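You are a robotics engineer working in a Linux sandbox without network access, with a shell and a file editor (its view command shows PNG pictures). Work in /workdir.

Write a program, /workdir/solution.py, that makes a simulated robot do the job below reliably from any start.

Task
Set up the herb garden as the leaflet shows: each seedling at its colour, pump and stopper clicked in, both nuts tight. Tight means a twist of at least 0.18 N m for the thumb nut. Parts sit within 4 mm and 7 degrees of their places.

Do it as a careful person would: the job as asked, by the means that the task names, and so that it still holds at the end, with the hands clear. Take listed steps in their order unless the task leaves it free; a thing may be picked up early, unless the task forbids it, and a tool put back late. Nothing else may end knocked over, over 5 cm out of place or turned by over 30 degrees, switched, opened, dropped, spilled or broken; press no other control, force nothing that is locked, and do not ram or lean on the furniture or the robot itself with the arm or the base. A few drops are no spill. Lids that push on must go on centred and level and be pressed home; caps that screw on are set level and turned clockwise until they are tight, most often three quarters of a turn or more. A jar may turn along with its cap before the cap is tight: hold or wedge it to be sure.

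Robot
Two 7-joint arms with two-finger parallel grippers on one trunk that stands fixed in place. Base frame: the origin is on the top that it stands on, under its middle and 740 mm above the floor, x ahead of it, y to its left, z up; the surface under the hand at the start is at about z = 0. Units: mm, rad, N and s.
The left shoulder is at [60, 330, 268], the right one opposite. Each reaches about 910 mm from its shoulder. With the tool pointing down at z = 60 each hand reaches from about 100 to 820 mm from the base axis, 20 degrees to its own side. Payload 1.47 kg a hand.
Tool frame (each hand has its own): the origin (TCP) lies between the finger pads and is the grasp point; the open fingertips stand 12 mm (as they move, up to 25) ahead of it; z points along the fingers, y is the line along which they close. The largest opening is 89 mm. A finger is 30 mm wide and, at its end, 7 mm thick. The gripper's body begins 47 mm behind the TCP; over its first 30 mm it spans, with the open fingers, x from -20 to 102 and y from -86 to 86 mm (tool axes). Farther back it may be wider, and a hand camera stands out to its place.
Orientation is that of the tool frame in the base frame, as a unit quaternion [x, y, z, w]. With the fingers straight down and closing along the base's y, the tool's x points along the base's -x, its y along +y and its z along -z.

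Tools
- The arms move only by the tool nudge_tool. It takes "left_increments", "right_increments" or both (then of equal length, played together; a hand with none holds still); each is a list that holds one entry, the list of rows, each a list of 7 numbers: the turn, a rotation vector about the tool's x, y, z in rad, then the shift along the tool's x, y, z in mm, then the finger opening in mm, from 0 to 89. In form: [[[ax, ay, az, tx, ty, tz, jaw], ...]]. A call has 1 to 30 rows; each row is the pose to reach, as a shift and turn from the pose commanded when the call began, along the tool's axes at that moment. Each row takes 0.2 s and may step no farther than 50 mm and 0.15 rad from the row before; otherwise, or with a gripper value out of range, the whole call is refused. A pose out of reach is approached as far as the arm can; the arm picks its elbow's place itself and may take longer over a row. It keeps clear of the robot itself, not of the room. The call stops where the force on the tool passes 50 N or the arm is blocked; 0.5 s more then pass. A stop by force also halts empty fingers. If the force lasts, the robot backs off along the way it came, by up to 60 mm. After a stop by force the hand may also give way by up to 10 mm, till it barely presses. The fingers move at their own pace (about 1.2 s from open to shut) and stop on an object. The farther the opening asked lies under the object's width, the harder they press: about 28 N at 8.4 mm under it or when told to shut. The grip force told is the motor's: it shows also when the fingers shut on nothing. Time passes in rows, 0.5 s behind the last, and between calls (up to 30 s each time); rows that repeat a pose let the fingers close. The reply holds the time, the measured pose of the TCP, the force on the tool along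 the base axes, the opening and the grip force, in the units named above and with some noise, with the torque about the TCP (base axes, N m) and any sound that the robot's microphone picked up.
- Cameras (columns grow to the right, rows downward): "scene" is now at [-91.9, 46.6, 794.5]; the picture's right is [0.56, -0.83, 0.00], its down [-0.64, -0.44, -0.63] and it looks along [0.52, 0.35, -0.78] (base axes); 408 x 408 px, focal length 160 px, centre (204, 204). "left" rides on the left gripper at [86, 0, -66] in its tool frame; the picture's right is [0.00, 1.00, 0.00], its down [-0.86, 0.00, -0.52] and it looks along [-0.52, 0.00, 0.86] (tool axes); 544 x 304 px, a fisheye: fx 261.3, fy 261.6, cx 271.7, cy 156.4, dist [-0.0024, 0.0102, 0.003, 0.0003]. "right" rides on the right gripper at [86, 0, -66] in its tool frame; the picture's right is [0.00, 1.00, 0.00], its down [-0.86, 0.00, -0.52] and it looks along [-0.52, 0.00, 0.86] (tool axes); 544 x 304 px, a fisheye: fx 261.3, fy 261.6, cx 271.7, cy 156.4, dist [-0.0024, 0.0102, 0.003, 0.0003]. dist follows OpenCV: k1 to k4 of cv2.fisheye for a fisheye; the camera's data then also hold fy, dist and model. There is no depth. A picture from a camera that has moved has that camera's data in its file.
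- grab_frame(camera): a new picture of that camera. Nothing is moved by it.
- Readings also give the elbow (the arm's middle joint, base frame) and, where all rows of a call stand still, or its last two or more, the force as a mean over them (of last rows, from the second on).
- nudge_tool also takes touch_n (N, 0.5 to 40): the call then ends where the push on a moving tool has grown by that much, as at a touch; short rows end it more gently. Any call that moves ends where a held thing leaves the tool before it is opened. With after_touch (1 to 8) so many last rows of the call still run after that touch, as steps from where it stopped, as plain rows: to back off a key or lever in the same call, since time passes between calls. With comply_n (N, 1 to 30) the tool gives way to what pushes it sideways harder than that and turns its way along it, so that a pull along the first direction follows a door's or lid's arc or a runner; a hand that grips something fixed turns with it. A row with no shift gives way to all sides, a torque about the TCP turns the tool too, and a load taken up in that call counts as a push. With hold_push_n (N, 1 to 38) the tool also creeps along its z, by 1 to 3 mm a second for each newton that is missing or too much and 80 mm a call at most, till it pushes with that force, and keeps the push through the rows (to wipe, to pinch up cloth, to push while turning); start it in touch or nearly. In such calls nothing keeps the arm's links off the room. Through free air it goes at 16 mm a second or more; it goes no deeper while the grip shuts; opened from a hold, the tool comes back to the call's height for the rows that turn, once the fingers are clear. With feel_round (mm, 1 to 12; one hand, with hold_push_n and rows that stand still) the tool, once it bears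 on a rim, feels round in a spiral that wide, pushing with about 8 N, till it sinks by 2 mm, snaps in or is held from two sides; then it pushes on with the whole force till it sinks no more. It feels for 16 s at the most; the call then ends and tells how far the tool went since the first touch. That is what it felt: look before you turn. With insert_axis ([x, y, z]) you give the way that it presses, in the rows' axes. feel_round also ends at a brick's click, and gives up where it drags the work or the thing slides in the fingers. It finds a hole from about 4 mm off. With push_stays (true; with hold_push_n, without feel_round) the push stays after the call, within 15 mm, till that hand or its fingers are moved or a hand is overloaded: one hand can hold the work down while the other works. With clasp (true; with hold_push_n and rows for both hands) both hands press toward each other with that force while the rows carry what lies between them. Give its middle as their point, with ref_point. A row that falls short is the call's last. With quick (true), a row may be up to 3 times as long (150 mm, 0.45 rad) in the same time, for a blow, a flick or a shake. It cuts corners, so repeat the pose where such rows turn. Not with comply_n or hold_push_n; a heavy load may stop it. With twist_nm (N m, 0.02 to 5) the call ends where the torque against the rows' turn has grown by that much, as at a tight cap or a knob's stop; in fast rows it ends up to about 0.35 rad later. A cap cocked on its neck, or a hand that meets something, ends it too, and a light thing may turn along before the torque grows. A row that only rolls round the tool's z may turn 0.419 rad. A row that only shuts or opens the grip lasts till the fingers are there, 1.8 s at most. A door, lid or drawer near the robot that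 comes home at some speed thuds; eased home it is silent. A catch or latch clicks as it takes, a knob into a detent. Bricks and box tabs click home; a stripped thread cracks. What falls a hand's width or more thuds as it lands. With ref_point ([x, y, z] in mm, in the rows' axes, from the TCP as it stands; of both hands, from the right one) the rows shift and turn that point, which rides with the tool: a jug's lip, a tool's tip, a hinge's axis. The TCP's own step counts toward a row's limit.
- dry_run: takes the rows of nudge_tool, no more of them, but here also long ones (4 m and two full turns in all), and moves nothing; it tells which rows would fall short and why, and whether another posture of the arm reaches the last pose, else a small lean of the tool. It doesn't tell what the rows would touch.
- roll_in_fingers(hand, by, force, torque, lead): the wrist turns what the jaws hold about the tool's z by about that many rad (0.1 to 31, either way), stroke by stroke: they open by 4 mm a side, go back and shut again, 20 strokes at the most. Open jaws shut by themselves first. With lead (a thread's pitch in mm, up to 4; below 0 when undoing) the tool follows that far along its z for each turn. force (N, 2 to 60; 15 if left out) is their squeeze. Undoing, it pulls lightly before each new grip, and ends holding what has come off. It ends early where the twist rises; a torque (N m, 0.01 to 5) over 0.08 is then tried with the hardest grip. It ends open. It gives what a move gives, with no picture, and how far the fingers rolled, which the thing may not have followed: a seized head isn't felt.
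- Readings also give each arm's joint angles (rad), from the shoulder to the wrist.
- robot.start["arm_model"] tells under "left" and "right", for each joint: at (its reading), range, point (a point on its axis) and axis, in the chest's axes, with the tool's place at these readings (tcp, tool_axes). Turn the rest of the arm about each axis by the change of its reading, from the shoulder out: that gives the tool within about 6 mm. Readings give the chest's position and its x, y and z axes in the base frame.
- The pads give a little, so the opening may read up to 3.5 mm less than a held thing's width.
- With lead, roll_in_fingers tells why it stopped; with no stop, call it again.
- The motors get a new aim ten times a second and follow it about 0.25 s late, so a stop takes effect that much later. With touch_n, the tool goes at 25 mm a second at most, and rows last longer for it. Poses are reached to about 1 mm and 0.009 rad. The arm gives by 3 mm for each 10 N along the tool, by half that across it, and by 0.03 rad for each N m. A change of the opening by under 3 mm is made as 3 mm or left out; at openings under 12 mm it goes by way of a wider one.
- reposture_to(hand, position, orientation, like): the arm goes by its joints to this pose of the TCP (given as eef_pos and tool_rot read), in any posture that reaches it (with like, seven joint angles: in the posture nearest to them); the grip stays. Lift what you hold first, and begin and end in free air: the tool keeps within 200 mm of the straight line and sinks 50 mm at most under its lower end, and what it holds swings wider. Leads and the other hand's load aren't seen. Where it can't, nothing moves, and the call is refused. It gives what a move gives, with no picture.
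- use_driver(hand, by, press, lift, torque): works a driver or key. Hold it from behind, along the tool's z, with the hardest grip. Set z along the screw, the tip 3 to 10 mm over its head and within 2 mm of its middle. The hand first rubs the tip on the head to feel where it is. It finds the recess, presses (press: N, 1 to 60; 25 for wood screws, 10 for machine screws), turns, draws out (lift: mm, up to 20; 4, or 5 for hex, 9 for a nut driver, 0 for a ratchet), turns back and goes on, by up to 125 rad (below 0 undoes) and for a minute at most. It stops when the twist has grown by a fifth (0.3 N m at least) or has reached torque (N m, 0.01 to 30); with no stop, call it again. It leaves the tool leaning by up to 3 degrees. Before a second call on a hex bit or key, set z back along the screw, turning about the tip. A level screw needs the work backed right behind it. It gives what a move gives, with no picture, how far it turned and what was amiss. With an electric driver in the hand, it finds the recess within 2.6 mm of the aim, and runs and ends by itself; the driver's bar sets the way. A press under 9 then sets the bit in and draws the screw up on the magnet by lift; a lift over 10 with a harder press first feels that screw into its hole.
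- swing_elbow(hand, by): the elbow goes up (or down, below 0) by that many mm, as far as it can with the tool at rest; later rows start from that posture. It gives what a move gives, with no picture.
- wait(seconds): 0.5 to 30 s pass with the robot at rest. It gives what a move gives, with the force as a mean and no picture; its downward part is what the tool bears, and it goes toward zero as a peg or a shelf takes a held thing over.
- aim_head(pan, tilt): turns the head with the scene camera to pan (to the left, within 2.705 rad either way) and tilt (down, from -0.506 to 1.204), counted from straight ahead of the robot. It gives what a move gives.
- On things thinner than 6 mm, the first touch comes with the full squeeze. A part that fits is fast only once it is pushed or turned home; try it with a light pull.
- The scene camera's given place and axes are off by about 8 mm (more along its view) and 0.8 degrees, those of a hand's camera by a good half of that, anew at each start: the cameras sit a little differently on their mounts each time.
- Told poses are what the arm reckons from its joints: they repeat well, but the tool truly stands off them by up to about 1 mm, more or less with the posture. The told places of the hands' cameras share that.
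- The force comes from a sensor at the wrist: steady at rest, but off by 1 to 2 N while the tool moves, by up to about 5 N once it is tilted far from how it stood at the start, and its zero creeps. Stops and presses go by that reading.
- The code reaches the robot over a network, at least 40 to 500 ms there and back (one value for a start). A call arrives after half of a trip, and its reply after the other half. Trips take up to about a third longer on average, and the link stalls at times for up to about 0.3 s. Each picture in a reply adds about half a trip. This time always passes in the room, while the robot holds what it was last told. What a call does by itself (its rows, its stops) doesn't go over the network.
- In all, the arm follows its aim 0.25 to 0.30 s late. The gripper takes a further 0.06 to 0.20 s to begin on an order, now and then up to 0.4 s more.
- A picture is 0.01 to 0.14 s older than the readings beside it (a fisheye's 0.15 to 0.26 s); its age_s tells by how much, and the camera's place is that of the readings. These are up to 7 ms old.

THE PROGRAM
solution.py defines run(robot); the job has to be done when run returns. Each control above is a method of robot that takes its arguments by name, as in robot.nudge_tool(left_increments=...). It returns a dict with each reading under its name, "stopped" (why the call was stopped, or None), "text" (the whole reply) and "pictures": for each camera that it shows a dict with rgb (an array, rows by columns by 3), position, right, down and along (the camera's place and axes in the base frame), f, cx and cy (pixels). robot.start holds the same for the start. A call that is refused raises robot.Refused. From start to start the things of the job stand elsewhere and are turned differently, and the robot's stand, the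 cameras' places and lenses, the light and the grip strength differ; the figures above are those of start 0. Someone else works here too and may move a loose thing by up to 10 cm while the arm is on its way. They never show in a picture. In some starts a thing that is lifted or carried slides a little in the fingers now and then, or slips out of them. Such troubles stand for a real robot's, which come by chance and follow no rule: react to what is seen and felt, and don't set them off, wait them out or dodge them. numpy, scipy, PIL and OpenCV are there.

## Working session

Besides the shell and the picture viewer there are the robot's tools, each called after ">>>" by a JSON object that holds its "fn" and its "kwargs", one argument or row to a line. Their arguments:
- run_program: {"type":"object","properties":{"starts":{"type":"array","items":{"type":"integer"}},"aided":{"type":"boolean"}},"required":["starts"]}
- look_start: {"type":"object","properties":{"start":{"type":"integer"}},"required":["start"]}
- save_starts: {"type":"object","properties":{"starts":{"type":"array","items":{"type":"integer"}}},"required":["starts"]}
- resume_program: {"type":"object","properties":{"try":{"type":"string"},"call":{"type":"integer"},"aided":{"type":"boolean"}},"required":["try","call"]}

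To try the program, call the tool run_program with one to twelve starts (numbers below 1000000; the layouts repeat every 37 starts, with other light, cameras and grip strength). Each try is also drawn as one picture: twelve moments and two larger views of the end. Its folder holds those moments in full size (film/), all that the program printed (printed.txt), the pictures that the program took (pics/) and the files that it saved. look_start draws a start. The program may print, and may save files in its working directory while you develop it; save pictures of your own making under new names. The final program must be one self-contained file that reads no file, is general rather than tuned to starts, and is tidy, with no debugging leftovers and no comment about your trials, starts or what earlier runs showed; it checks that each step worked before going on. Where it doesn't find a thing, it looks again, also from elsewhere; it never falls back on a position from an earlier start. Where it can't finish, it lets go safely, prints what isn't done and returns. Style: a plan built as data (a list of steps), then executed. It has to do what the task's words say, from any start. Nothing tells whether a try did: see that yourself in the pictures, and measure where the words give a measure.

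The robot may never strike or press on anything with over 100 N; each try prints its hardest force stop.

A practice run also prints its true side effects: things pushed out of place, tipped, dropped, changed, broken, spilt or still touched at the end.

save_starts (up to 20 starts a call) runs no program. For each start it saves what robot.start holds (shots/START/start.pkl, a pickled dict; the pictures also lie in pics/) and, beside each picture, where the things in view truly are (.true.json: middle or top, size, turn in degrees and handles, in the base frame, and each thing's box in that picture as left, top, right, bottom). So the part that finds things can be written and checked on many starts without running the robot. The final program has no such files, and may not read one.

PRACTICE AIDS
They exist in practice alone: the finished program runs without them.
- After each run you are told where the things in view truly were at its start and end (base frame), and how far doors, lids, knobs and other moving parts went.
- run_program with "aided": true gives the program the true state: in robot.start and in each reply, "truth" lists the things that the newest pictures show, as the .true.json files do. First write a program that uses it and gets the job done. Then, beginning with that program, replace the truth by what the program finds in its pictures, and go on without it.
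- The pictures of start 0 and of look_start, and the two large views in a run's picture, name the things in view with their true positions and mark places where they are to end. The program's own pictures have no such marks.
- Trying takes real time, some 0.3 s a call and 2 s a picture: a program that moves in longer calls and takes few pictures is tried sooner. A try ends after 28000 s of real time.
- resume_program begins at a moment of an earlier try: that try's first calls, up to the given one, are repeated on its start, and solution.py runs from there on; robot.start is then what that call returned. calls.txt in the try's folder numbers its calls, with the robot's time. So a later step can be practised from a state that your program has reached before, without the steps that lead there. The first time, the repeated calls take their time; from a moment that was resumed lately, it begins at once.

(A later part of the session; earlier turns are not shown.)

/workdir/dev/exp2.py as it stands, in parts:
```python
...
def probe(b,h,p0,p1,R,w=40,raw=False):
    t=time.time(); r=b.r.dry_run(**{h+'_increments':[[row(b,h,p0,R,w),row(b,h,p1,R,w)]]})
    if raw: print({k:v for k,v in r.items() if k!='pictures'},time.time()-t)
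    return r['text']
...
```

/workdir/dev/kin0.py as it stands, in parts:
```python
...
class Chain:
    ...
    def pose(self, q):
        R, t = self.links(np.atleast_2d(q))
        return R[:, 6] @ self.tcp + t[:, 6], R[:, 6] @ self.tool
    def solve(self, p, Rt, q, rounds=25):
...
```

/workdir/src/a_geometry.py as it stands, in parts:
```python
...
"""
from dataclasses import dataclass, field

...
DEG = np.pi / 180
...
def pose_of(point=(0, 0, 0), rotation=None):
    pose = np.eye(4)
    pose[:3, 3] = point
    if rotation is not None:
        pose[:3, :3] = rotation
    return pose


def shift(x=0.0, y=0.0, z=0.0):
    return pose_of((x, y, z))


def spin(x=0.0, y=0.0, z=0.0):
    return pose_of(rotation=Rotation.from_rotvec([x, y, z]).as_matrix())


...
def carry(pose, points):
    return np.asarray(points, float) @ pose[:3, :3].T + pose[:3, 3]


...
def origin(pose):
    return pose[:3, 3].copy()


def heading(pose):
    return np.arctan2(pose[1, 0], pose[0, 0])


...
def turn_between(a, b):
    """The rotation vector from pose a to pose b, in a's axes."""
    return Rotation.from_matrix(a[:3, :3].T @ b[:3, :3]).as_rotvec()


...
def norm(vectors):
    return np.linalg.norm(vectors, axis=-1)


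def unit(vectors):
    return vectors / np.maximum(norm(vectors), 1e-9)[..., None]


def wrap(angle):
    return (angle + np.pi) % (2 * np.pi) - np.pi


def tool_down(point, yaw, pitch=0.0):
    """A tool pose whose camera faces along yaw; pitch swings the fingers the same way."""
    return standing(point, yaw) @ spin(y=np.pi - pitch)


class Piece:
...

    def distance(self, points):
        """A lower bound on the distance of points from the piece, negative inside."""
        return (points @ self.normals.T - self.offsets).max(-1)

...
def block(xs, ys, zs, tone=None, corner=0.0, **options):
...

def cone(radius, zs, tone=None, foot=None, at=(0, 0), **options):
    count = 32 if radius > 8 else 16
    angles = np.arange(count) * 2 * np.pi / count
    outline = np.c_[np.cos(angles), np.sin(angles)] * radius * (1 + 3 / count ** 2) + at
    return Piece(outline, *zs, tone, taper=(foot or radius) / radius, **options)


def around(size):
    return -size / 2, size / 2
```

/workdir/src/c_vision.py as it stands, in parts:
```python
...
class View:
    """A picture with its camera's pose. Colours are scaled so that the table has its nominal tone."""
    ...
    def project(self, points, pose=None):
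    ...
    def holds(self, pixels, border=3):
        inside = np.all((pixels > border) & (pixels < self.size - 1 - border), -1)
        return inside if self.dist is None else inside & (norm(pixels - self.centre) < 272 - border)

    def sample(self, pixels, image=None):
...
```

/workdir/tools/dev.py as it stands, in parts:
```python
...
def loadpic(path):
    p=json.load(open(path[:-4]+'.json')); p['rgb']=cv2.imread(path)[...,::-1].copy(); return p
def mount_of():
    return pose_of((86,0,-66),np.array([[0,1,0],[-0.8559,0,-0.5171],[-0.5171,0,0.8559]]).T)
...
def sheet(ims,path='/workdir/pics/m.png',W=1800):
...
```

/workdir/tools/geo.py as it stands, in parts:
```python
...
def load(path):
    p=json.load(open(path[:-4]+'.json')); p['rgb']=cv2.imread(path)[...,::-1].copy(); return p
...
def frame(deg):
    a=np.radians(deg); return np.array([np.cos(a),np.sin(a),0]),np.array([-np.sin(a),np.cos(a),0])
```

>>> {"fn": "run_program", "kwargs": {
  "starts": [3]
}}

```text
start 3: the program ran to its end; ended at 59 s after 87 calls; force stops 0; side effects: none; picture: runs/012_start3/film.png
truly, at the start (base frame, mm): herb garden tank middle [241.0, 78.0, 35.0], turned 120.0 degrees; planting deck middle [346.0, 347.0, 26.0], turned 1.0 degrees; net basket middle [58.0, -195.0, 26.0], turned -93.0 degrees; basil seedling middle [352.0, -355.0, 47.0], turned -90.0 degrees; net basket middle [394.0, -471.0, 26.0], turned -167.0 degrees; thyme seedling middle [244.0, -355.0, 47.0], turned -90.0 degrees; net basket middle [168.0, -217.0, 26.0], turned 27.0 degrees; mint seedling middle [515.0, -468.0, 43.0], turned 132.0 degrees; net basket middle [580.0, -257.0, 26.0], turned 104.0 degrees; sage seedling middle [292.0, -257.0, 43.0], turned 125.0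 degrees; lamp post middle [352.0, 450.0, 115.0], turned -85.0 degrees; lamp post middle [416.0, 456.0, 115.0], turned -85.0 degrees; grow lamp middle [434.0, 89.0, 22.0], turned -90.0 degrees; water pump middle [308.0, -150.0, 17.0], turned -31.0 degrees; thumb nut middle [480.0, -142.0, 10.0], turned -75.0 degrees; thumb nut middle [397.0, -159.0, 10.0], turned -21.0 degrees
truly, at the end (base frame, mm): herb garden tank middle [241.0, 78.0, 35.0], turned 120.0 degrees; planting deck middle [346.0, 347.0, 26.0], turned 1.0 degrees; net basket middle [58.0, -195.0, 26.0], turned -93.0 degrees; basil seedling middle [352.0, -355.0, 47.0], turned -90.0 degrees; net basket middle [394.0, -471.0, 26.0], turned -167.0 degrees; thyme seedling middle [244.0, -355.0, 47.0], turned -90.0 degrees; net basket middle [168.0, -217.0, 26.0], turned 27.0 degrees; mint seedling middle [515.0, -468.0, 43.0], turned 132.0 degrees; net basket middle [580.0, -257.0, 26.0], turned 104.0 degrees; sage seedling middle [292.0, -257.0, 43.0], turned 125.0 degrees; lamp post middle [352.0, 450.0, 115.0], turned -85.0 degrees; lamp post middle [416.0, 456.0, 115.0], turned -85.0 degrees; grow lamp middle [434.0, 89.0, 22.0], turned -90.0 degrees; water pump middle [308.0, -150.0, 17.0], turned -31.0 degrees; thumb nut middle [480.0, -142.0, 10.0], turned -75.0 degrees; thumb nut middle [397.0, -159.0, 10.0], turned -21.0 degrees
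s body", 76)]), (190, [('2', "e robot's body", 71)]), (240, [('2', "e robot's body", 79)]), (330, [('2', "e robot's body", 39)])]
90 0 [(40, [('2', ' the shoulder)', 173)]), (100, [('2', "e robot's body", 160)]), (190, [('2', "e robot's body", 157)]), (240, [('2', "e robot's body", 145)]), (330, [('2', "e robot's body", 90)])]
25 0 [(40, [('2', ' the shoulder)', 173)]), (100, [('2', "e robot's body", 164)]), (190, [('2', "e robot's body", 167)]), (240, [('2', "e robot's body", 139)]), (330, [('2', "e robot's body", 65)])]
25 -20 [(40, [('2', "e robot's body", 140)]), (100, [('2', "e robot's body", 134)]), (190, [('2', "e robot's body", 127)]), (240, [('2', "e robot's body", 96)]), (330, [('2', "e robot's body", 39)])]
25 -40 [(40, [('2', "e robot's body", 114)]), (100, [('2', "e robot's body", 103)]), (190, [('2', "e robot's body", 99)]), (240, [('2', "e robot's body", 97)]), (330, [('2', "e robot's body", 56)])]
pole 180 [(40, [('2', "e robot's body", 122)]), (100, [('2', "e robot's body", 106)]), (190, [('2', "e robot's body", 82)]), (330, [('2', "e robot's body", 46)]), (450, [('2', "e robot's body", 15)])]
pole 90 [(40, [('2', "e robot's body", 114)]), (100, [('2', "e robot's body", 88)]), (190, [('2', "e robot's body", 66)]), (330, [('2', "e robot's body", 28)]), (450, 'every row is in reach')]
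pole 25 [(40, [('2', "e robot's body", 75)]), (100, [('2', "e robot's body", 52)]), (190, [('2', "e robot's body", 30)]), (330, 'every row is in reach'), (450, 'every row is in reach')]
other 90 [(40, [('2', "e robot's body", 161)]), (100, [('2', "e robot's body", 152)]), (190, [('2', ' the other arm', 187)]), (330, [('2', ' the other arm', 203)])]
other 0 [(40, [('2', "e robot's body", 147)]), (100, [('2', ' the other arm', 144)]), (190, [('2', ' the other arm', 164)]), (330, [('2', ' the other arm', 191)])]
other 180 [(40, [('2', "e robot's body", 147)]), (100, [('2', ' the other arm', 144)]), (190, [('2', ' the other arm', 164)]), (330, [('2', ' the other arm', 190)])]
other 120 [(40, [('2', ' the other arm', 136)]), (100, [('2', ' the other arm', 159)]), (190, [('2', ' the other arm', 161)]), (240, [('2', ' the other arm', 178)])]
other 200 [(40, [('2', "e robot's body", 150)]), (100, [('2', ' the other arm', 159)]), (190, [('2', ' the other arm', 189)]), (240, [('2', ' the other arm', 193)])]
other 270 [(40, [('2', ' the other arm', 136)]), (100, [('2', ' the other arm', 159)]), (190, [('2', ' the other arm', 203)]), (240, [('2', ' the other arm', 206)])]
```

```bash
cd /workdir; cut -c1-700 runs/012_start3/printed.txt | head -6
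```

```text
{'stopped': None, 'text': "left hand would fall short: row 2 (row 2: the arm would meet the robot's body; short by 107.0 mm and 0.0 rad; no clear posture reaches the last pose from here)", 'left hand would fall short': "row 2 (row 2: the arm would meet the robot's body; short by 107.0 mm and 0.0 rad; no clear posture reaches the last pose from here)"} 0.610079288482666
180 0 [(40, [('2', ' the shoulder)', 173)]), (100, [('2', ' the shoulder)', 140)]), (190, [('2', "e robot's body", 127)]), (240, [('2', "e robot's body", 87)]), (330, [('2', "e robot's body", 30)])]
180 20 [(40, [('2', ' the shoulder)', 112)]), (100, [('2', "e robot's body", 94)]), (190, [('2', "e robot's body", 93)]), (240, [('2', "e robot's body", 76)]), (330, 'every row is in reach')]
180 40 [(40, [('2', "e robot's body", 88)]), (100, [('2', "e robot's body", 76)]), (190, [('2', "e robot's body", 71)]), (240, [('2', "e robot's body", 79)]), (330, [('2', "e robot's body", 39)])]
90 0 [(40, [('2', ' the shoulder)', 173)]), (100, [('2', "e robot's body", 160)]), (190, [('2', "e robot's body", 157)]), (240, [('2', "e robot's body", 145)]), (330, [('2', "e robot's body", 90)])]
25 0 [(40, [('2', ' the shoulder)', 173)]), (100, [('2', "e robot's body", 164)]), (190, [('2', "e robot's body", 167)]), (240, [('2', "e robot's body", 139)]), (330, [('2', "e robot's body", 65)])]
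```

```bash
cd /workdir && cat > /tmp/t2.py <<'EOF'
exec(open('/workdir/tools/dev.py').read())
ims=[]
for k in (0,3,6,14,22,33,34,30):
    s=pickle.load(open(f'shots/{k}/start.pkl','rb'))
    v=View(s['pictures']['scene'])
    gx,gy=np.meshgrid(np.arange(1300,-700,-5.),np.arange(1500,-1300,-5.),indexing='ij')
    P=np.stack([gx,gy,0*gx],-1); px=v.project(P); im=v.sample(px)*v.holds(px)[...,None]
    im=(255*(im/255)**.7).astype(np.uint8)[...,::-1].copy(); cv2.putText(im,str(k),(5,20),0,.7,(0,255,255),2)
    for y in(330,-330): cv2.circle(im,(int((1500-y)/5),int((1300-60)/5)),3,(0,0,255),-1)
    ims.append(cv2.resize(im,None,fx=.78,fy=.78,interpolation=cv2.INTER_AREA))
sheet(ims)
EOF
python3 /tmp/t2.py
```

```text
(no output)
```

View /workdir/pics/m.png

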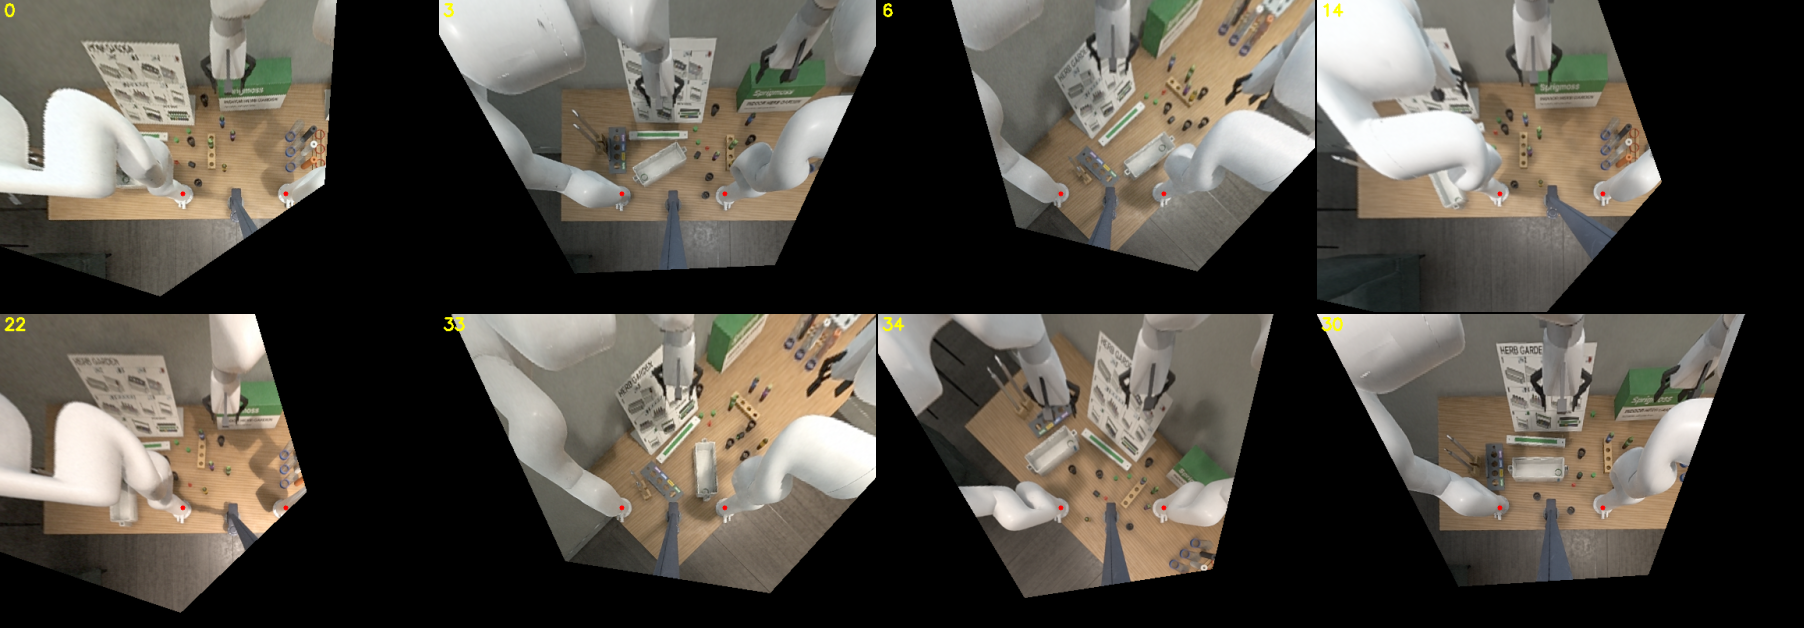

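```bash
cd /workdir && ls runs/007_start3/*.png; sed -n '/^def run/,$p' runs/007_start3/solution.py
```

```text
runs/007_start3/film.png
runs/007_start3/v_g_back89.png
runs/007_start3/v_g_far1.png
runs/007_start3/v_g_far2.png
runs/007_start3/v_g_front0.png
runs/007_start3/v_g_front15.png
runs/007_start3/v_g_front35.png
runs/007_start3/v_g_front89.png
runs/007_start3/v_g_side0.png
runs/007_start3/v_g_side89.png
runs/007_start3/v_own0.png
runs/007_start3/v_own15.png
runs/007_start3/v_own35.png
runs/007_start3/v_sc1.png
def run(robot):
    b=Bot2(robot); D=np.radians
    b.jump('right',[400,-480,330],down(D(90)))
    print(b.last['text'])
    b.jump('left',[330,130,300],down(D(90)))
    b.jlook('right',[330,130,370],260,D(90),D(59),'g_back89')
    b.jump('left',[330,130,300],down(D(180))); b.snap('right','g_side89')
    b.jump('left',[330,130,300],down(D(270))); b.snap('right','g_front89')
    b.grip('left',35); b.snap('right','g_front35'); b.snap('left','own35')
    b.grip('left',15); b.snap('right','g_front15'); b.snap('left','own15')
    b.grip('left',0); b.snap('right','g_front0'); b.snap('left','own0'); print(b.last['text'])
    b.jump('left',[330,130,300],down(D(180))); b.snap('right','g_side0')
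    b.jlook('right',[330,130,480],380,D(90),D(59),'g_far1')
    b.jlook('right',[330,130,480],380,D(90),D(59),'g_far1')
    b.jump('left',[60+300,330,300],down(D(90))); b.snap('right','g_far2')
    b.jump('left',[60,330-300,300],down(D(180))); 
    b.jump('right',[400,-480,330],down(D(90)))
    for rows in ([[0,0,0,0,0,280,30]],[[0,0,0,0,150,200,30]],[[0,0,0,0,200,0,30],[0,0,0,0,200,250,30]],[[0,0,0,0,-200,0,30],[0,0,0,0,-200,250,30]],[[0,0,0,100,0,0,30],[0,0,0,100,0,250,30]]):
        r=robot.dry_run(left_increments=[rows]); print(rows,{k:v for k,v in r.items()})
    r=robot.aim_head(pan=0,tilt=0.6); print(r.keys(),r['pictures'].keys())
    b.jump('left',[60+300,330,300],down(D(90)))
    b.snap('scene','sc1')
```

```bash
cd /workdir && cat > /tmp/t3.py <<'EOF'
exec(open('/workdir/tools/dev.py').read())
ims=[]
for n,yaw,ax,w in (('g_front89',270,1,89),('g_front35',270,1,35),('g_front0',270,1,0),('g_side89',180,0,89)):
    v=View(loadpic(f'runs/007_start3/v_{n}.png'),mount=np.array([0.2,-1.34,-2.65,*np.radians([-0.18,-0.26,0.16])])); T=tool_down((330,130,300),yaw*DEG)
    s=2.2; a,z=np.meshgrid(np.arange(-100 if ax else -70,100 if ax else 130,1/s),np.arange(-200,40,1/s))
    P=np.zeros(a.shape+(3,)); P[...,ax]=a; P[...,2]=z
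    im=v.sample(v.project(carry(T,P))); im=(255*(im/255)**.55).astype(np.uint8)[...,::-1].copy()
    for g in range(-200,140,20):
        x=int((g-a[0,0])*s); y=int((g+200)*s); c=(0,255,255) if g%100==0 else (255,200,0)
        im[::4,x:x+1]=c; im[y:y+1,::4]=c
    ims.append(im)
sheet(ims)
EOF
python3 /tmp/t3.py
```

```text
(no output)
```

View /workdir/pics/m.png

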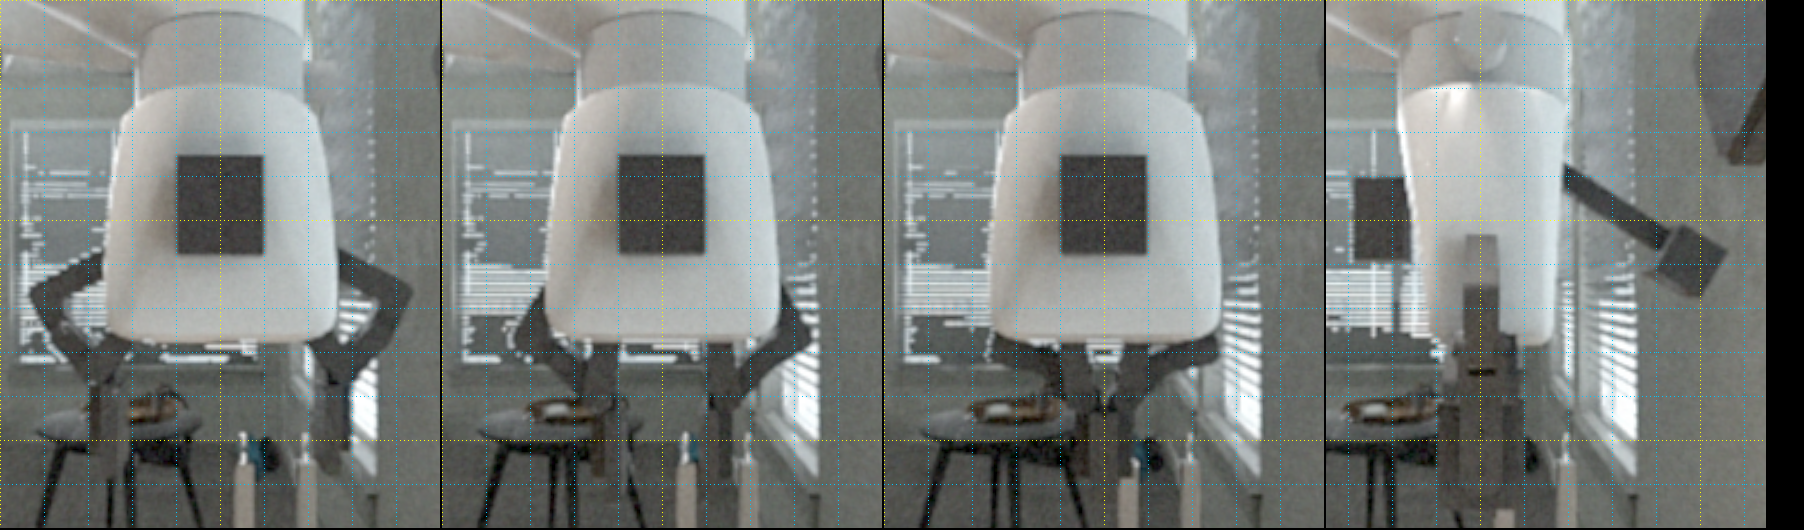

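```bash
cd /workdir && python3 - <<'EOF'
s=open('src/a_geometry.py').read()
s=s.replace('''    def distance(self, points):
        """A lower bound''','''    def placed(self, pose):
        moved = copy.copy(self)
        moved.normals = self.normals @ pose[:3, :3].T
        moved.offsets = self.offsets + moved.normals @ pose[:3, 3]
        moved.starts, moved.ends, moved.corners = (carry(pose, p) for p in (self.starts, self.ends, self.corners))
        return moved

    def distance(self, points):
        """A lower bound''')
s=s.replace("from dataclasses import","import copy\nfrom dataclasses import")
s=s.replace("def cone(radius, zs, tone=None, foot=None, at=(0, 0), **options):\n    count = 32 if radius > 8 else 16","def cone(radius, zs, tone=None, foot=None, at=(0, 0), **options):\n    count = 32 if radius > 8 and tone else 16")
s+='''

def line_of(start, end, step, turn_step):
    """Evenly spaced poses on the straight way from start to end, without start."""
    run, turn = origin(end) - origin(start), turn_between(start, end)
    count = int(max(1, np.ceil(norm(run) / step), np.ceil(norm(turn) / turn_step)))
    return [shift(*run * k / count) @ start @ spin(*turn * k / count) for k in range(1, count + 1)]
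'''
open('src/a_geometry.py','w').write(s)
EOF
cat > src/b_models.py <<'EOF'
# ---------------------------------------------------------------- the kit

TONES = {
    "wood": (128, 96, 66), "white": (190, 186, 176), "shade": (120, 112, 100), "grey": (72, 72, 72),
    "black": (28, 28, 28), "green": (62, 112, 60), "yellow": (150, 122, 30), "blue": (48, 78, 130),
    "purple": (84, 52, 98), "red": (150, 48, 40), "soil": (44, 32, 26), "steel": (110, 100, 92),
}

HERBS = {"basil": "green", "thyme": "yellow", "mint": "blue", "sage": "purple"}
HOLES = {"basil": (-98.0, 2.0), "thyme": (-40.0, 2.0), "mint": (18.0, 2.0), "sage": (76.0, 2.0)}
RING_X, TANK_FLOOR, LEDGE, TANK_RIM = 120.0, 4.0, 58.0, 70.0
SOCKET_X, SOCKET_FLOOR, SOCKET_TOP = 164.0, 6.0, 60.0
DECK_THICK, FIN_Y, FIN_THICK, FIN_TOP, STOPPER_X = 6.0, 41.6, 11.8, 24.0, 122.0
FLANGE, BASKET_RIM, BASKET_TOP, BASKET_FLOOR = 9.75, 40.5, 51.0, 3.0
POST_WIDE, POST_SHOULDER, POST_TOP = 16.0, 190.0, 218.0
LAMP_THICK, NUT_TOP = 16.0, 19.0
ENDS = (-1, 1)


def white_block(xs, ys, height, corner=0.0):
    """A white block of which only the top's outline is reliable, as its sides lie in shade."""
    return [block(xs, ys, (height - 0.5, height), "white", corner),
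            block(xs, ys, (0, height - 0.5), "shade", corner, drawn=False)]


def tank_model():
    inside = around(294), around(108.4)
    pieces = []
    for piece in white_block(around(299.5), around(114.7), TANK_RIM, 7.5):
        pieces += [piece, block(*inside, (TANK_FLOOR, TANK_RIM), corner=5, hollow=True)]
    pieces += [block(*inside, (0, TANK_FLOOR + 0.1), "white", drawn=False),
               cone(21, (TANK_FLOOR, 12.2), "green", at=(RING_X, 0)),
               cone(17.85, (TANK_FLOOR, 12.2), "green", at=(RING_X, 0), hollow=True)]
    for end in ENDS:
        pieces += white_block((end * 150, end * 178), around(28), SOCKET_TOP)
    return pieces


def deck_model():
    plate = (0, DECK_THICK)
    pieces = [block(around(290), around(106), plate, "grey"), cone(9.5, plate, "grey", at=(STOPPER_X, 0), hollow=True)]
    pieces += [cone(20, plate, "grey", at=hole, hollow=True) for hole in HOLES.values()]
    pieces += [block(around(139), np.add(FIN_Y, around(FIN_THICK)), (DECK_THICK, FIN_TOP), "grey")]
    return pieces + [block(np.add(HOLES[herb][0], around(46.3)), (-47.25, -29), (DECK_THICK, DECK_THICK + 0.2), tone)
                     for herb, tone in HERBS.items()]


def lamp_model():
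    top = (LAMP_THICK, LAMP_THICK + 0.1)
    return [*white_block(around(360), around(46), LAMP_THICK), block(around(259), around(22.75), top, "green"),
            *(cone(4, top, "black", at=(end * SOCKET_X, 0)) for end in ENDS)]


def seedling_model(tone):
    return [cone(16.9, (39, 64.5), tone, foot=15.35), cone(15.3, (0, 39), "soil", foot=11), cone(12, (70, 86))]


def tank_hull():
    walls = [block(around(300), (end * 54.2, end * 57.5), (0, TANK_RIM)) for end in ENDS]
    walls += [block((end * 147, end * 150), around(115), (0, TANK_RIM)) for end in ENDS]
    return walls + [block((end * 150, end * 178), around(28), (0, SOCKET_TOP)) for end in ENDS]


@dataclass
class Kind:
    """What a sort of part looks like, the room that it takes and how it is held.

    The fingers close along its y on a width, with their tips at the point hold, which may shift
    along x by the slides. sides counts the turns about z that look alike; 0 stands for round.
    """
    model: list
    hull: list
    count: int = 1
    sides: int = 0
    width: float = 0.0
    hold: tuple = (0.0, 0.0, 0.0)
    slides: tuple = (0.0,)
    squeeze: float = 10.0

    @property
    def height(self):
        return max(piece.corners[:, 2].max() for piece in self.hull)


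KINDS = {
    "tank": Kind(tank_model(), tank_hull(), sides=1),
    "deck": Kind(deck_model(), [block(around(290), around(106), (-14, DECK_THICK - 3)),
                                block(around(140), np.add(FIN_Y, around(FIN_THICK)), (0, FIN_TOP))],
                 sides=1, width=FIN_THICK, hold=(0, FIN_Y, 14), slides=(0, -15, 15, -30, 30, -45, 45)),
    "lamp": Kind(lamp_model(), [block(around(360), around(46), (0, LAMP_THICK))],
                 sides=2, width=46, hold=(0, 0, 2.5), slides=(0, -25, 25)),
    "post": Kind([*white_block(around(POST_WIDE), around(POST_WIDE), POST_SHOULDER)[:1],
                  block(around(POST_WIDE), around(POST_WIDE), (0, POST_SHOULDER - 0.5), "steel"),
                  cone(3, (POST_SHOULDER, POST_TOP))],
                 [block(around(POST_WIDE), around(POST_WIDE), (0, POST_SHOULDER)), cone(3, (POST_SHOULDER, POST_TOP))],
                 count=2, sides=4, width=POST_WIDE, hold=(0, 0, 158)),
    "pump": Kind([cone(17, (0, 36), "black"), cone(4.75, (36, 46), "green")], [cone(17, (0, 36)), cone(5, (36, 46))],
                 width=34, hold=(0, 0, 18)),
    "stopper": Kind([cone(13, (FLANGE, 12), "red"), block(around(21.75), around(6.75), (12, 26), "red"),
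                     cone(8, (0, FLANGE), "red", foot=6)], [cone(13, (0, 12)), block(around(22), around(7), (12, 26))],
                    sides=2, width=6.75, hold=(0, 0, 13.5)),
    "basket": Kind([cone(23.6, (BASKET_RIM, BASKET_TOP), "black"), cone(19.5, (0, BASKET_RIM), "black", foot=14)],
                   [cone(23.6, (BASKET_RIM, BASKET_TOP)), cone(20, (0, BASKET_RIM), foot=14)],
                   count=4, width=47.2, hold=(0, 0, 42.5), squeeze=4),
    "nut": Kind([cone(13.4, (0, NUT_TOP), "green")], [cone(14, (0, NUT_TOP))], count=2, width=27, hold=(0, 0, 3)),
    **{herb: Kind(seedling_model(tone), [cone(17, (0, 64.5), foot=13), cone(15, (64.5, 86))],
                  width=32.5, hold=(0, 0, 51.5), squeeze=3) for herb, tone in HERBS.items()},
}


# ---------------------------------------------------------------- the gripper

CAMERA = pose_of((86, 0, -66)) @ spin(y=-0.5435) @ spin(z=np.pi / 2)


def finger_tips(opening):
    """How far the fingertips stand ahead of the TCP."""
    return 12 + 13 * np.sqrt(max(0.0, 1 - (opening / 89) ** 2))


def finger_pieces(opening):
    """The fingers as they hide things from the hand's own camera."""
    tip, inner = finger_tips(opening), opening / 2
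    pieces = []
    for side in ENDS:
        pieces += [block((-16.5, 16.5), (side * (inner - 0.5), side * (inner + 8.5)), (tip - 22, tip + 1)),
                   block((-17, 17), (side * (inner - 0.5), side * (inner + 14)), (tip - 64, tip - 18)),
                   block((-17, 17), (side * (inner - 2), side * (inner + 24)), (tip - 70, tip - 34))]
    return pieces


def shell(xs, ys, zs, spacing):
    """Points on the surface of a box, as balls of no radius."""
    axes = [np.linspace(low, high, int(np.ceil(abs(high - low) / spacing)) + 1) for low, high in (xs, ys, zs)]
    grid = np.stack(np.meshgrid(*axes, [0.0], indexing="ij"), -1)[..., 0, :]
    outer = np.ones(grid.shape[:3], bool)
    outer[1:-1, 1:-1, 1:-1] = False
    return grid[outer]


def rod(start, end, radius, count):
    return np.c_[np.linspace(start, end, count), np.full(count, radius)]


@functools.cache
def gripper_balls(opening):
    """The gripper's shape as rows of x, y, z and radius in the tool frame."""
    tip, inner = finger_tips(opening), opening / 2
    knuckle = (0, 44 + 0.385 * opening, tip - 67 - 0.145 * opening)
    half = np.vstack([shell(around(30), (inner, inner + 7.3), (tip - 20, tip), 8),
                      shell(around(30), (inner + 4, inner + 13), (tip - 46, tip - 28), 15),
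                      rod((0, inner + 11, tip - 47), knuckle, 9, 5), rod(knuckle, (0, 45, -82), 9, 3)])
    return np.vstack([half, half * (1, -1, 1, 1),
                      shell((-23, 31), around(104), (-75, -47), 15), shell((-34, 36), around(100), (-150, -92), 20),
                      shell((-58, -33), around(32), (-119, -82), 16), shell((80, 111), around(28), (-96, -65), 15),
                      rod((38, 0, -120), (85, 0, -88), 9, 4), rod((0, 0, -170), (0, 0, -250), 46, 3)])


def part_balls(kind):
    """Points on the edges of a part's hull, for checking its way while it is carried."""
    points = [np.linspace(a, b, int(norm(b - a) / 25) + 2) for piece in kind.hull
              for a, b in zip(piece.starts, piece.ends) if piece.count == 4 or norm(b - a) > 9]
    return np.pad(np.vstack(points), ((0, 0), (0, 1)))
EOF
sed -i 's/^import copy$/import copy\nimport functools/' src/a_geometry.py
cat > src/e_arms.py <<'EOF'
# ---------------------------------------------------------------- arms and free room

def clearance(balls, solids, enough=40.0):
    """For each set of balls (sets x balls x 4): its least distance from the solids."""
    least = np.full(len(balls), enough)
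    reach = balls[..., 3:] + enough
    lows, highs = balls[..., :3] - reach, balls[..., :3] + reach
    low, high = lows.min((0, 1)), highs.max((0, 1))
    for solid in solids:
        bottom, top = solid.corners.min(0), solid.corners.max(0)
        if np.all(bottom < high) and np.all(top > low):
            sets, members = np.nonzero(np.all((lows < top) & (highs > bottom), -1))
            near = balls[sets, members]
            np.minimum.at(least, sets, solid.distance(near[:, :3]) - near[:, 3])
    return least


def balls_at(poses, balls):
    points = balls[:, :3] @ poses[:, :3, :3].transpose(0, 2, 1) + poses[:, None, :3, 3]
    return np.concatenate([points, np.broadcast_to(balls[:, 3:], points.shape[:2] + (1,))], -1)


class Arm:
    """The kinematics of one arm, from the robot's own description of it."""

    def __init__(self, start, side):
        model = start["arm_model"][side]
        chest = pose_of(start["chest position"], Rotation.from_matrix(np.transpose(start["chest axes"])).as_matrix())
        self.axes, self.points = unit(np.array(model["axis"]) @ chest[:3, :3].T), carry(chest, model["point"])
        self.low, self.high = np.transpose(model["range"])
        upright = self.frames(-np.array([model["at"]]))[0]
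        self.axes = np.einsum("jab,jb->ja", upright[:, :3, :3], self.axes)
        self.points = np.einsum("jab,jb->ja", upright[:, :3, :3], self.points) + upright[:, :3, 3]
        self.tool = upright[6] @ chest @ pose_of(model["tcp"], Rotation.from_matrix(np.transpose(model["tool_axes"])).as_matrix())
        self.base, self.sense = self.points[0] * (1, 1, 0), np.sign(self.axes[0, 2])

    def frames(self, joints):
        """How each link has moved, for a list of postures."""
        frames, moved = [], np.eye(4)
        for axis, point, angles in zip(self.axes, self.points, joints.T):
            link = np.tile(np.eye(4), (len(joints), 1, 1))
            link[:, :3, :3] = Rotation.from_rotvec(angles[:, None] * axis).as_matrix()
            link[:, :3, 3] = point - link[:, :3, :3] @ point
            moved = moved @ link
            frames.append(moved)
        return np.stack(frames, 1)

    def poses(self, joints):
        return self.frames(joints)[:, 6] @ self.tool

    def pivots(self, frames):
        return np.einsum("njab,jb->nja", frames[..., :3, :3], self.points) + frames[..., :3, 3]

    def balls(self, joints):
        """The shape of the upper arm and forearm in each posture."""
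        pivots = self.pivots(self.frames(joints))
        shares = np.array([0.0, 0.25, 0.5, 0.75, 1.0])[:, None]
        centres = [pivots[:, None, a] * (1 - shares) + pivots[:, None, b] * shares for a, b in ((1, 3), (3, 5))]
        radii = np.broadcast_to(np.array([85.0, 85, 70, 70, 75, 75, 65, 58, 58, 65])[:, None], (len(joints), 10, 1))
        return np.concatenate([np.concatenate(centres, 1), radii], -1)

    def bearing(self, points):
        return np.arctan2(points[..., 1] - self.base[1], points[..., 0] - self.base[0])

    def postures(self, poses, near=None, margin=0.12):
        """Joint angles for tool poses and whether they are within reach.

        The upper arm is left untwisted, or twisted as in the posture near.
        """
        poses, free = np.asarray(poses), [0, 1, 3, 4, 5, 6]
        joints = np.tile([0, 0, 0, 2.0, 0, 1.2, 0] if near is None else near, (len(poses), 1))
        if near is None:
            bearing = self.bearing(poses[:, :3, 3] - 240 * poses[:, :3, 2])
            joints[:, 0] = self.sense * bearing
            joints[:, 6] = self.sense * (bearing - np.arctan2(poses[:, 1, 1], poses[:, 0, 1]) - np.pi / 2)
        missed = np.arange(len(poses))
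        for _ in range(25):
            frames = self.frames(joints[missed])
            now, wanted = frames[:, 6] @ self.tool, poses[missed]
            turn = Rotation.from_matrix(wanted[:, :3, :3] @ now[:, :3, :3].transpose(0, 2, 1)).as_rotvec()
            miss = np.hstack([(wanted - now)[:, :3, 3] / 300, turn])
            axes = np.einsum("njab,jb->nja", frames[..., :3, :3], self.axes)
            slopes = np.concatenate([np.cross(axes, now[:, None, :3, 3] - self.pivots(frames)) / 300, axes], 2)[:, free]
            step = np.linalg.solve(slopes @ slopes.transpose(0, 2, 1) + 1e-4 * np.eye(6), slopes @ miss[..., None])[..., 0]
            joints[np.ix_(missed, free)] += step / np.maximum(1, 2 * np.abs(step).max(1))[:, None]
            missed = missed[norm(miss) > 1e-3]
            if not len(missed):
                break
        if near is None:
            joints[:, 6] = wrap(joints[:, 6])
        reached = np.all((joints > self.low + margin) & (joints < self.high - margin), 1)
        reached[missed] = False
        return joints, reached

    def column(self, swivel=None):
        """The arm's foot and shoulder as solids; with its first joint's angle, the shoulder's bulge too."""
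        solids = [cone(70, (0, 22), at=self.base[:2]), cone(58, (0, 170), at=self.base[:2]),
                  cone(74, (170, 345), at=self.base[:2])]
        return solids if swivel is None else solids + [cone(112, (165, 400), at=self.base[:2])]


HEAD_POLE = [cone(52, (0, 62)), block((-34, 40), around(56), (0, 900), pose=spin(y=-0.26))]
TABLE_TOP = block(around(6000), around(6000), (-100, -3))
EOF
cat > /tmp/t4.py <<'EOF'
exec(open('/workdir/tools/dev.py').read())
import time
print(CAMERA,mount_of())
s=pickle.load(open('shots/3/start.pkl','rb'))
for side in('left','right'):
    a=Arm(s,side); q=np.array([s[side+'_joint angles']]); print(a.poses(q)[0],s[side+'_eef_pos'])
    P=[tool_down((400,100,100),y,p) for y in np.arange(24)*15*DEG for p in (0,.3,-.3,.6,-.6)]
    t=time.time(); j,ok=a.postures(P); print(time.time()-t,ok.mean(),np.abs(a.poses(j)-P)[ok].max()); print(j[:10])
print(len(gripper_balls(30)),[len(part_balls(k)) for k in KINDS.values()])
EOF
python3 /tmp/t4.py
```

```text
[[  0.    -0.86  -0.52  86.  ]
 [  1.     0.     0.     0.  ]
 [  0.    -0.52   0.86 -66.  ]
 [  0.     0.     0.     1.  ]] [[  0.    -0.86  -0.52  86.  ]
 [  1.     0.     0.     0.  ]
 [  0.    -0.52   0.86 -66.  ]
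 [  0.     0.     0.     1.  ]]
[[ -1.     0.     0.   388.81]
 [  0.     1.     0.    45.09]
 [ -0.     0.    -1.   284.14]
 [  0.     0.     0.     1.  ]] [389.0, 44.8, 284.4]
0.007542133331298828 0.9333333333333333 0.00016190521114367584
[[ 0.6   0.01  0.    2.44  0.    0.69 -2.55]
 [ 0.62 -0.09  0.    2.63 -0.47  0.39 -2.1 ]
 [ 0.52  0.18  0.    2.18  0.17  1.04 -2.73]
 [ 0.62 -0.1   0.    2.67 -1.39  0.34 -1.23]
 [ 0.45  0.4   0.    1.91  0.25  1.39 -2.81]
 [ 0.6   0.01  0.    2.44  0.    0.69 -2.28]
 [ 0.66 -0.06  0.    2.58 -0.52  0.49 -1.78]
 [ 0.5   0.15  0.    2.23  0.25  0.99 -2.54]
 [ 0.73 -0.07  0.    2.62 -1.16  0.54 -1.13]
 [ 0.4   0.34  0.    2.    0.37  1.31 -2.67]]
[[  -1.      0.      0.    478.73]
 [   0.      1.     -0.   -390.63]
 [  -0.     -0.     -1.    290.67]
 [   0.      0.      0.      1.  ]] [478.4, -390.6, 290.3]
0.009979963302612305 0.9083333333333333 0.0001762799302014173
[[ 0.9   0.41  0.    1.89  0.    0.85 -2.24]
 [ 0.96  0.33  0.    2.06 -0.43  0.62 -1.84]
 [ 0.82  0.55  0.    1.64  0.24  1.17 -2.44]
 [ 1.02  0.31  0.    2.14 -1.02  0.6  -1.28]
 [ 0.73  0.77  0.    1.33  0.39  1.52 -2.52]
 [ 0.9   0.41  0.    1.89  0.    0.85 -2.5 ]
 [ 0.94  0.3   0.    2.13 -0.39  0.51 -2.14]
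 [ 0.84  0.59  0.    1.57  0.17  1.24 -2.64]
 [ 0.95  0.28  0.    2.21 -1.17  0.4  -1.41]
 [ 0.77  0.86  0.    1.15  0.28  1.66 -2.68]]
415 [336, 128, 84, 100, 80, 56, 144, 32, 96, 96, 96, 96]
```

```bash
cd /workdir && cat > /tmp/t5.py <<'EOF'
exec(open('/workdir/tools/dev.py').read())
rows=[]
for k in range(0,37):
    s=pickle.load(open(f'shots/{k}/start.pkl','rb')); out=[]
    for c in('scene','left','right'):
        im=cv2.blur(s['pictures'][c]['rgb'].astype(np.float32),(3,3))+4; lit=im.mean(-1)>35
        w=np.log(im[...,0]/im[...,2])[lit]; h,e=np.histogram(w,np.arange(-.4,1.4,.04)); h=ndimage.gaussian_filter1d(h/h.sum(),1)
        pk=[(round(e[i]+.02,2),round(h[i]*100)) for i in range(1,len(h)-1) if h[i]>h[i-1] and h[i]>=h[i+1] and h[i]>.004]
        top=im[lit][np.abs(w-pk[-1][0])<.1]; m=np.median(top,0)
        out.append(f"{' '.join(f'{a:.2f}:{b}' for a,b in pk):28s} {m.round().astype(int)} {np.log(m[0]/m[1]):.2f}")
    if k%2==0: print(k,' | '.join(out))
EOF
python3 /tmp/t5.py
```

```text
0 0.18:16 0.66:4               [143 110  74] 0.26 | 0.26:7 0.82:11               [138  97  60] 0.35 | 0.26:9 0.74:13               [149 110  70] 0.31
2 -0.02:11 0.58:4              [132 101  74] 0.27 | -0.06:13 0.46:8              [109  87  67] 0.23 | 0.10:7 0.66:9                [115  85  60] 0.30
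4 -0.22:0 0.26:10 0.74:6       [129  94  61] 0.32 | 0.18:15 0.66:7               [83 63 44] 0.27 | 0.18:8 0.70:11               [107  79  53] 0.30
6 -0.30:1 0.14:14 0.58:4       [107  86  62] 0.22 | -0.02:13 0.50:8              [148 121  89] 0.21 | 0.10:8 0.58:11               [162 131  91] 0.21
8 0.10:15 0.58:4               [113  89  63] 0.24 | 0.02:14 0.54:9               [94 76 56] 0.21 | 0.06:8 0.58:12               [114  90  64] 0.24
10 -0.26:1 0.14:16 0.70:4       [139 102  68] 0.31 | 0.14:12 0.70:11              [107  78  52] 0.31 | 0.06:9 0.58:13               [118  92  66] 0.24
12 -0.18:1 0.26:14 0.70:5       [159 118  78] 0.30 | 0.14:14 0.66:9               [138 104  70] 0.28 | 0.22:9 0.74:12               [136  99  64] 0.32
14 -0.30:1 0.10:16 0.62:3       [137 105  73] 0.26 | 0.18:9 0.70:12               [124  90  60] 0.32 | 0.10:6 0.62:12               [117  88  61] 0.28
16 -0.26:1 0.14:17 0.66:4       [133 102  67] 0.26 | 0.22:12 0.74:10              [93 70 45] 0.28 | 0.22:9 0.74:13               [128  96  61] 0.29
18 -0.26:1 0.14:13 0.66:5       [131  96  67] 0.30 | 0.18:14 0.70:9               [129  94  64] 0.32 | 0.10:12 0.62:11              [132 101  72] 0.26
20 -0.34:1 0.06:8 0.18:12 0.62:3 [132  99  71] 0.29 | 0.14:11 0.62:9               [104  80  56] 0.26 | 0.14:5 0.66:12               [117  87  59] 0.29
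22 0.30:13 0.74:5               [164 117  76] 0.34 | 0.14:9 0.66:13               [104  79  53] 0.28 | -0.06:2 0.10:7 0.62:14       [125  97  67] 0.26
24 -0.26:1 0.18:15 0.66:4       [133  99  68] 0.30 | 0.18:12 0.66:10              [136 102  70] 0.29 | 0.10:9 0.62:13               [103  80  55] 0.26
26 -0.30:1 0.10:17 0.62:4       [131 100  69] 0.27 | 0.18:19 0.70:9               [106  79  53] 0.29 | 0.14:13 0.66:11              [116  87  59] 0.29
28 -0.22:1 0.18:16 0.66:4       [119  89  61] 0.29 | 0.14:8 0.66:13               [89 66 45] 0.30 | 0.18:9 0.62:12               [106  80  56] 0.28
30 -0.30:1 0.18:11 0.66:4       [121  91  63] 0.29 | 0.06:12 0.62:9               [101  77  53] 0.26 | 0.14:6 0.70:12               [106  79  52] 0.30
32 -0.34:1 0.10:14 0.62:4       [120  92  64] 0.27 | 0.02:15 0.54:7               [94 78 55] 0.19 | 0.06:9 0.58:12               [116  91  63] 0.24
34 -0.18:1 0.22:11 0.66:6       [139 102  69] 0.31 | 0.10:12 0.62:11              [118  91  63] 0.26 | 0.22:14 0.70:7               [114  85  58] 0.30
36 -0.26:1 0.18:13 0.66:4       [136 102  70] 0.28 | 0.06:13 0.58:10              [95 77 52] 0.21 | 0.14:8 0.70:12               [110  82  55] 0.30
```

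```bash
cd /workdir && sed -i 's/"wood": (128, 96, 66)/"wood": (124, 98, 73)/' src/b_models.py && cat > src/d_finding.py <<'EOF'
# ---------------------------------------------------------------- finding things

def white_balance(picture):
    """Gains that give the wooden table, the commonest warm colour in a picture, its nominal tone."""
    colours = cv2.blur(picture["rgb"].astype(np.float32), (3, 3)).reshape(-1, 3)
    warm = colours[(colours[:, 0] > 1.48 * colours[:, 2]) & (colours[:, 0] > colours[:, 1]) & (colours[:, 1] > 35)]
    return TONES["wood"] / np.median(warm, 0) if len(warm) > 500 else np.ones(3)


def hues(colours):
    """Two coordinates of colour that do not change with brightness."""
    logs = np.log(np.asarray(colours, np.float32) + 4)
    return np.stack([logs[..., 0] - logs[..., 1], logs[..., 2] - logs[..., 1]], -1)


def level_grid(frame, xs, ys, cell):
    xs, ys = np.meshgrid(np.arange(*xs, cell), np.arange(*ys, cell), indexing="ij")
    return carry(frame, np.stack([xs, ys, np.zeros(xs.shape)], -1))


def find_wall(views):
    """The frame of the table's far edge, where the wall stands: x points into the wall."""
    grid = level_grid(np.eye(4), (-900, 1400), (-1400, 1400), 10.0)
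    wooden = np.zeros(grid.shape[:2], bool)
    for view in views:
        pixels = view.project(grid)
        colours = view.sample(pixels, cv2.blur(view.rgb, (3, 3)))
        alike = (norm(hues(colours) - hues(TONES["wood"])) < 0.11) & (colours[..., 1] > 40)
        wooden |= ndimage.binary_opening(alike & view.holds(pixels), iterations=2)
    patches, _ = ndimage.label(ndimage.binary_dilation(wooden, iterations=12))
    points = grid[wooden & (patches == np.argmax(np.bincount(patches[wooden])))][::3]
    yaws = np.arange(-70, 70, 0.5) * DEG
    near, far = np.percentile(points[:, :2] @ [np.cos(yaws), np.sin(yaws)], [0.3, 99.7], axis=0)
    best = np.argmin(far - near)
    return spin(z=yaws[best]) @ shift(x=far[best]), far[best] - near[best]
EOF
cat > /tmp/t6.py <<'EOF'
exec(open('/workdir/tools/dev.py').read())
for k in range(0,37):
    s=pickle.load(open(f'shots/{k}/start.pkl','rb')); out=[]
    vs=[View(p,gains=white_balance(p)) for p in s['pictures'].values()]
    for sub in (vs,vs[:1]):
        w,d=find_wall(sub); out.append(f'{heading(w)/DEG:6.1f} {norm(origin(w)):5.0f} depth {d:4.0f}')
    print(k,*out,list(s['pictures'])[0])
EOF
python3 /tmp/t6.py
```

```text
0    2.0   744 depth  830   16.5   635 depth  698 scene
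1    0.0   710 depth  850    0.0   710 depth  850 scene
2   -0.5   754 depth  847   -1.5   731 depth  829 scene
3    0.5   747 depth  854    0.5   727 depth  835 scene
4    1.0   802 depth  867    1.0   804 depth  870 scene
5    0.0   740 depth  830    0.0   740 depth  830 scene
6   43.5   607 depth  828   45.0   594 depth  820 scene
7    1.0   759 depth  838    1.0   759 depth  838 scene
8   -1.0   745 depth  837   -1.5   725 depth  822 scene
9   -0.5   692 depth  849    2.0   651 depth  803 scene
10   -0.5   744 depth  849   -1.0   710 depth  816 scene
11   -0.5   764 depth  849   -1.0   760 depth  848 scene
12    1.0   769 depth  849    0.5   766 depth  850 scene
13    2.0   742 depth  814    3.5   726 depth  797 scene
14    1.0   764 depth  842    1.0   765 depth  844 scene
15    0.0   763 depth  833    0.0   764 depth  834 scene
16    0.0   751 depth  841   -0.5   755 depth  849 scene
17    1.0   704 depth  836    0.5   703 depth  837 scene
18    0.5   749 depth  844    1.0   739 depth  835 scene
19    0.0   760 depth  840    0.5   758 depth  838 scene
20   -1.0   743 depth  836   -1.0   740 depth  835 scene
21    0.0   760 depth  840   -1.0   750 depth  831 scene
22    0.5   761 depth  858   12.5   739 depth  793 scene
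23    0.0   760 depth  840    0.0   760 depth  840 scene
24    1.0   764 depth  851    1.5   753 depth  839 scene
25   -0.5   735 depth  842   -0.5   725 depth  835 scene
26    0.0   700 depth  830    0.0   700 depth  830 scene
27    0.5   715 depth  869    0.0   700 depth  860 scene
28    2.5   743 depth  824    2.0   747 depth  831 scene
29    0.0   690 depth  850    0.0   660 depth  820 scene
30    0.0   770 depth  850    0.0   770 depth  850 scene
31    0.5   780 depth  867   -0.5   773 depth  868 scene
32    0.0   700 depth  840    0.0   690 depth  830 scene
33   44.0   593 depth  832   45.0   580 depth  827 scene
34  -46.5   568 depth  843  -45.5   579 depth  836 scene
35  -52.5   871 depth 1786    8.0  1549 depth  983 scene
36    0.5   749 depth  844    1.0   744 depth  842 scene
```

```bash
cd /workdir && cat > /tmp/t7.py <<'EOF'
exec(open('/workdir/tools/dev.py').read())
s=pickle.load(open(f'shots/35/start.pkl','rb')); ims=[]
for p in s['pictures'].values():
    g=white_balance(p); print(g); v=View(p,gains=g); c=cv2.blur(v.rgb,(3,3)); m=(norm(hues(c)-hues(TONES['wood']))<.11)&(c[...,1]>40)
    im=p['rgb'][...,::-1].copy(); im[::2,::2][m[::2,::2]]=(255,0,255); ims.append(im)
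sheet(ims,W=1500)
EOF
python3 /tmp/t7.py
```

```text
[1.46 1.41 1.47]
[1.14 1.28 1.52]
[0.93 1.02 1.23]
```

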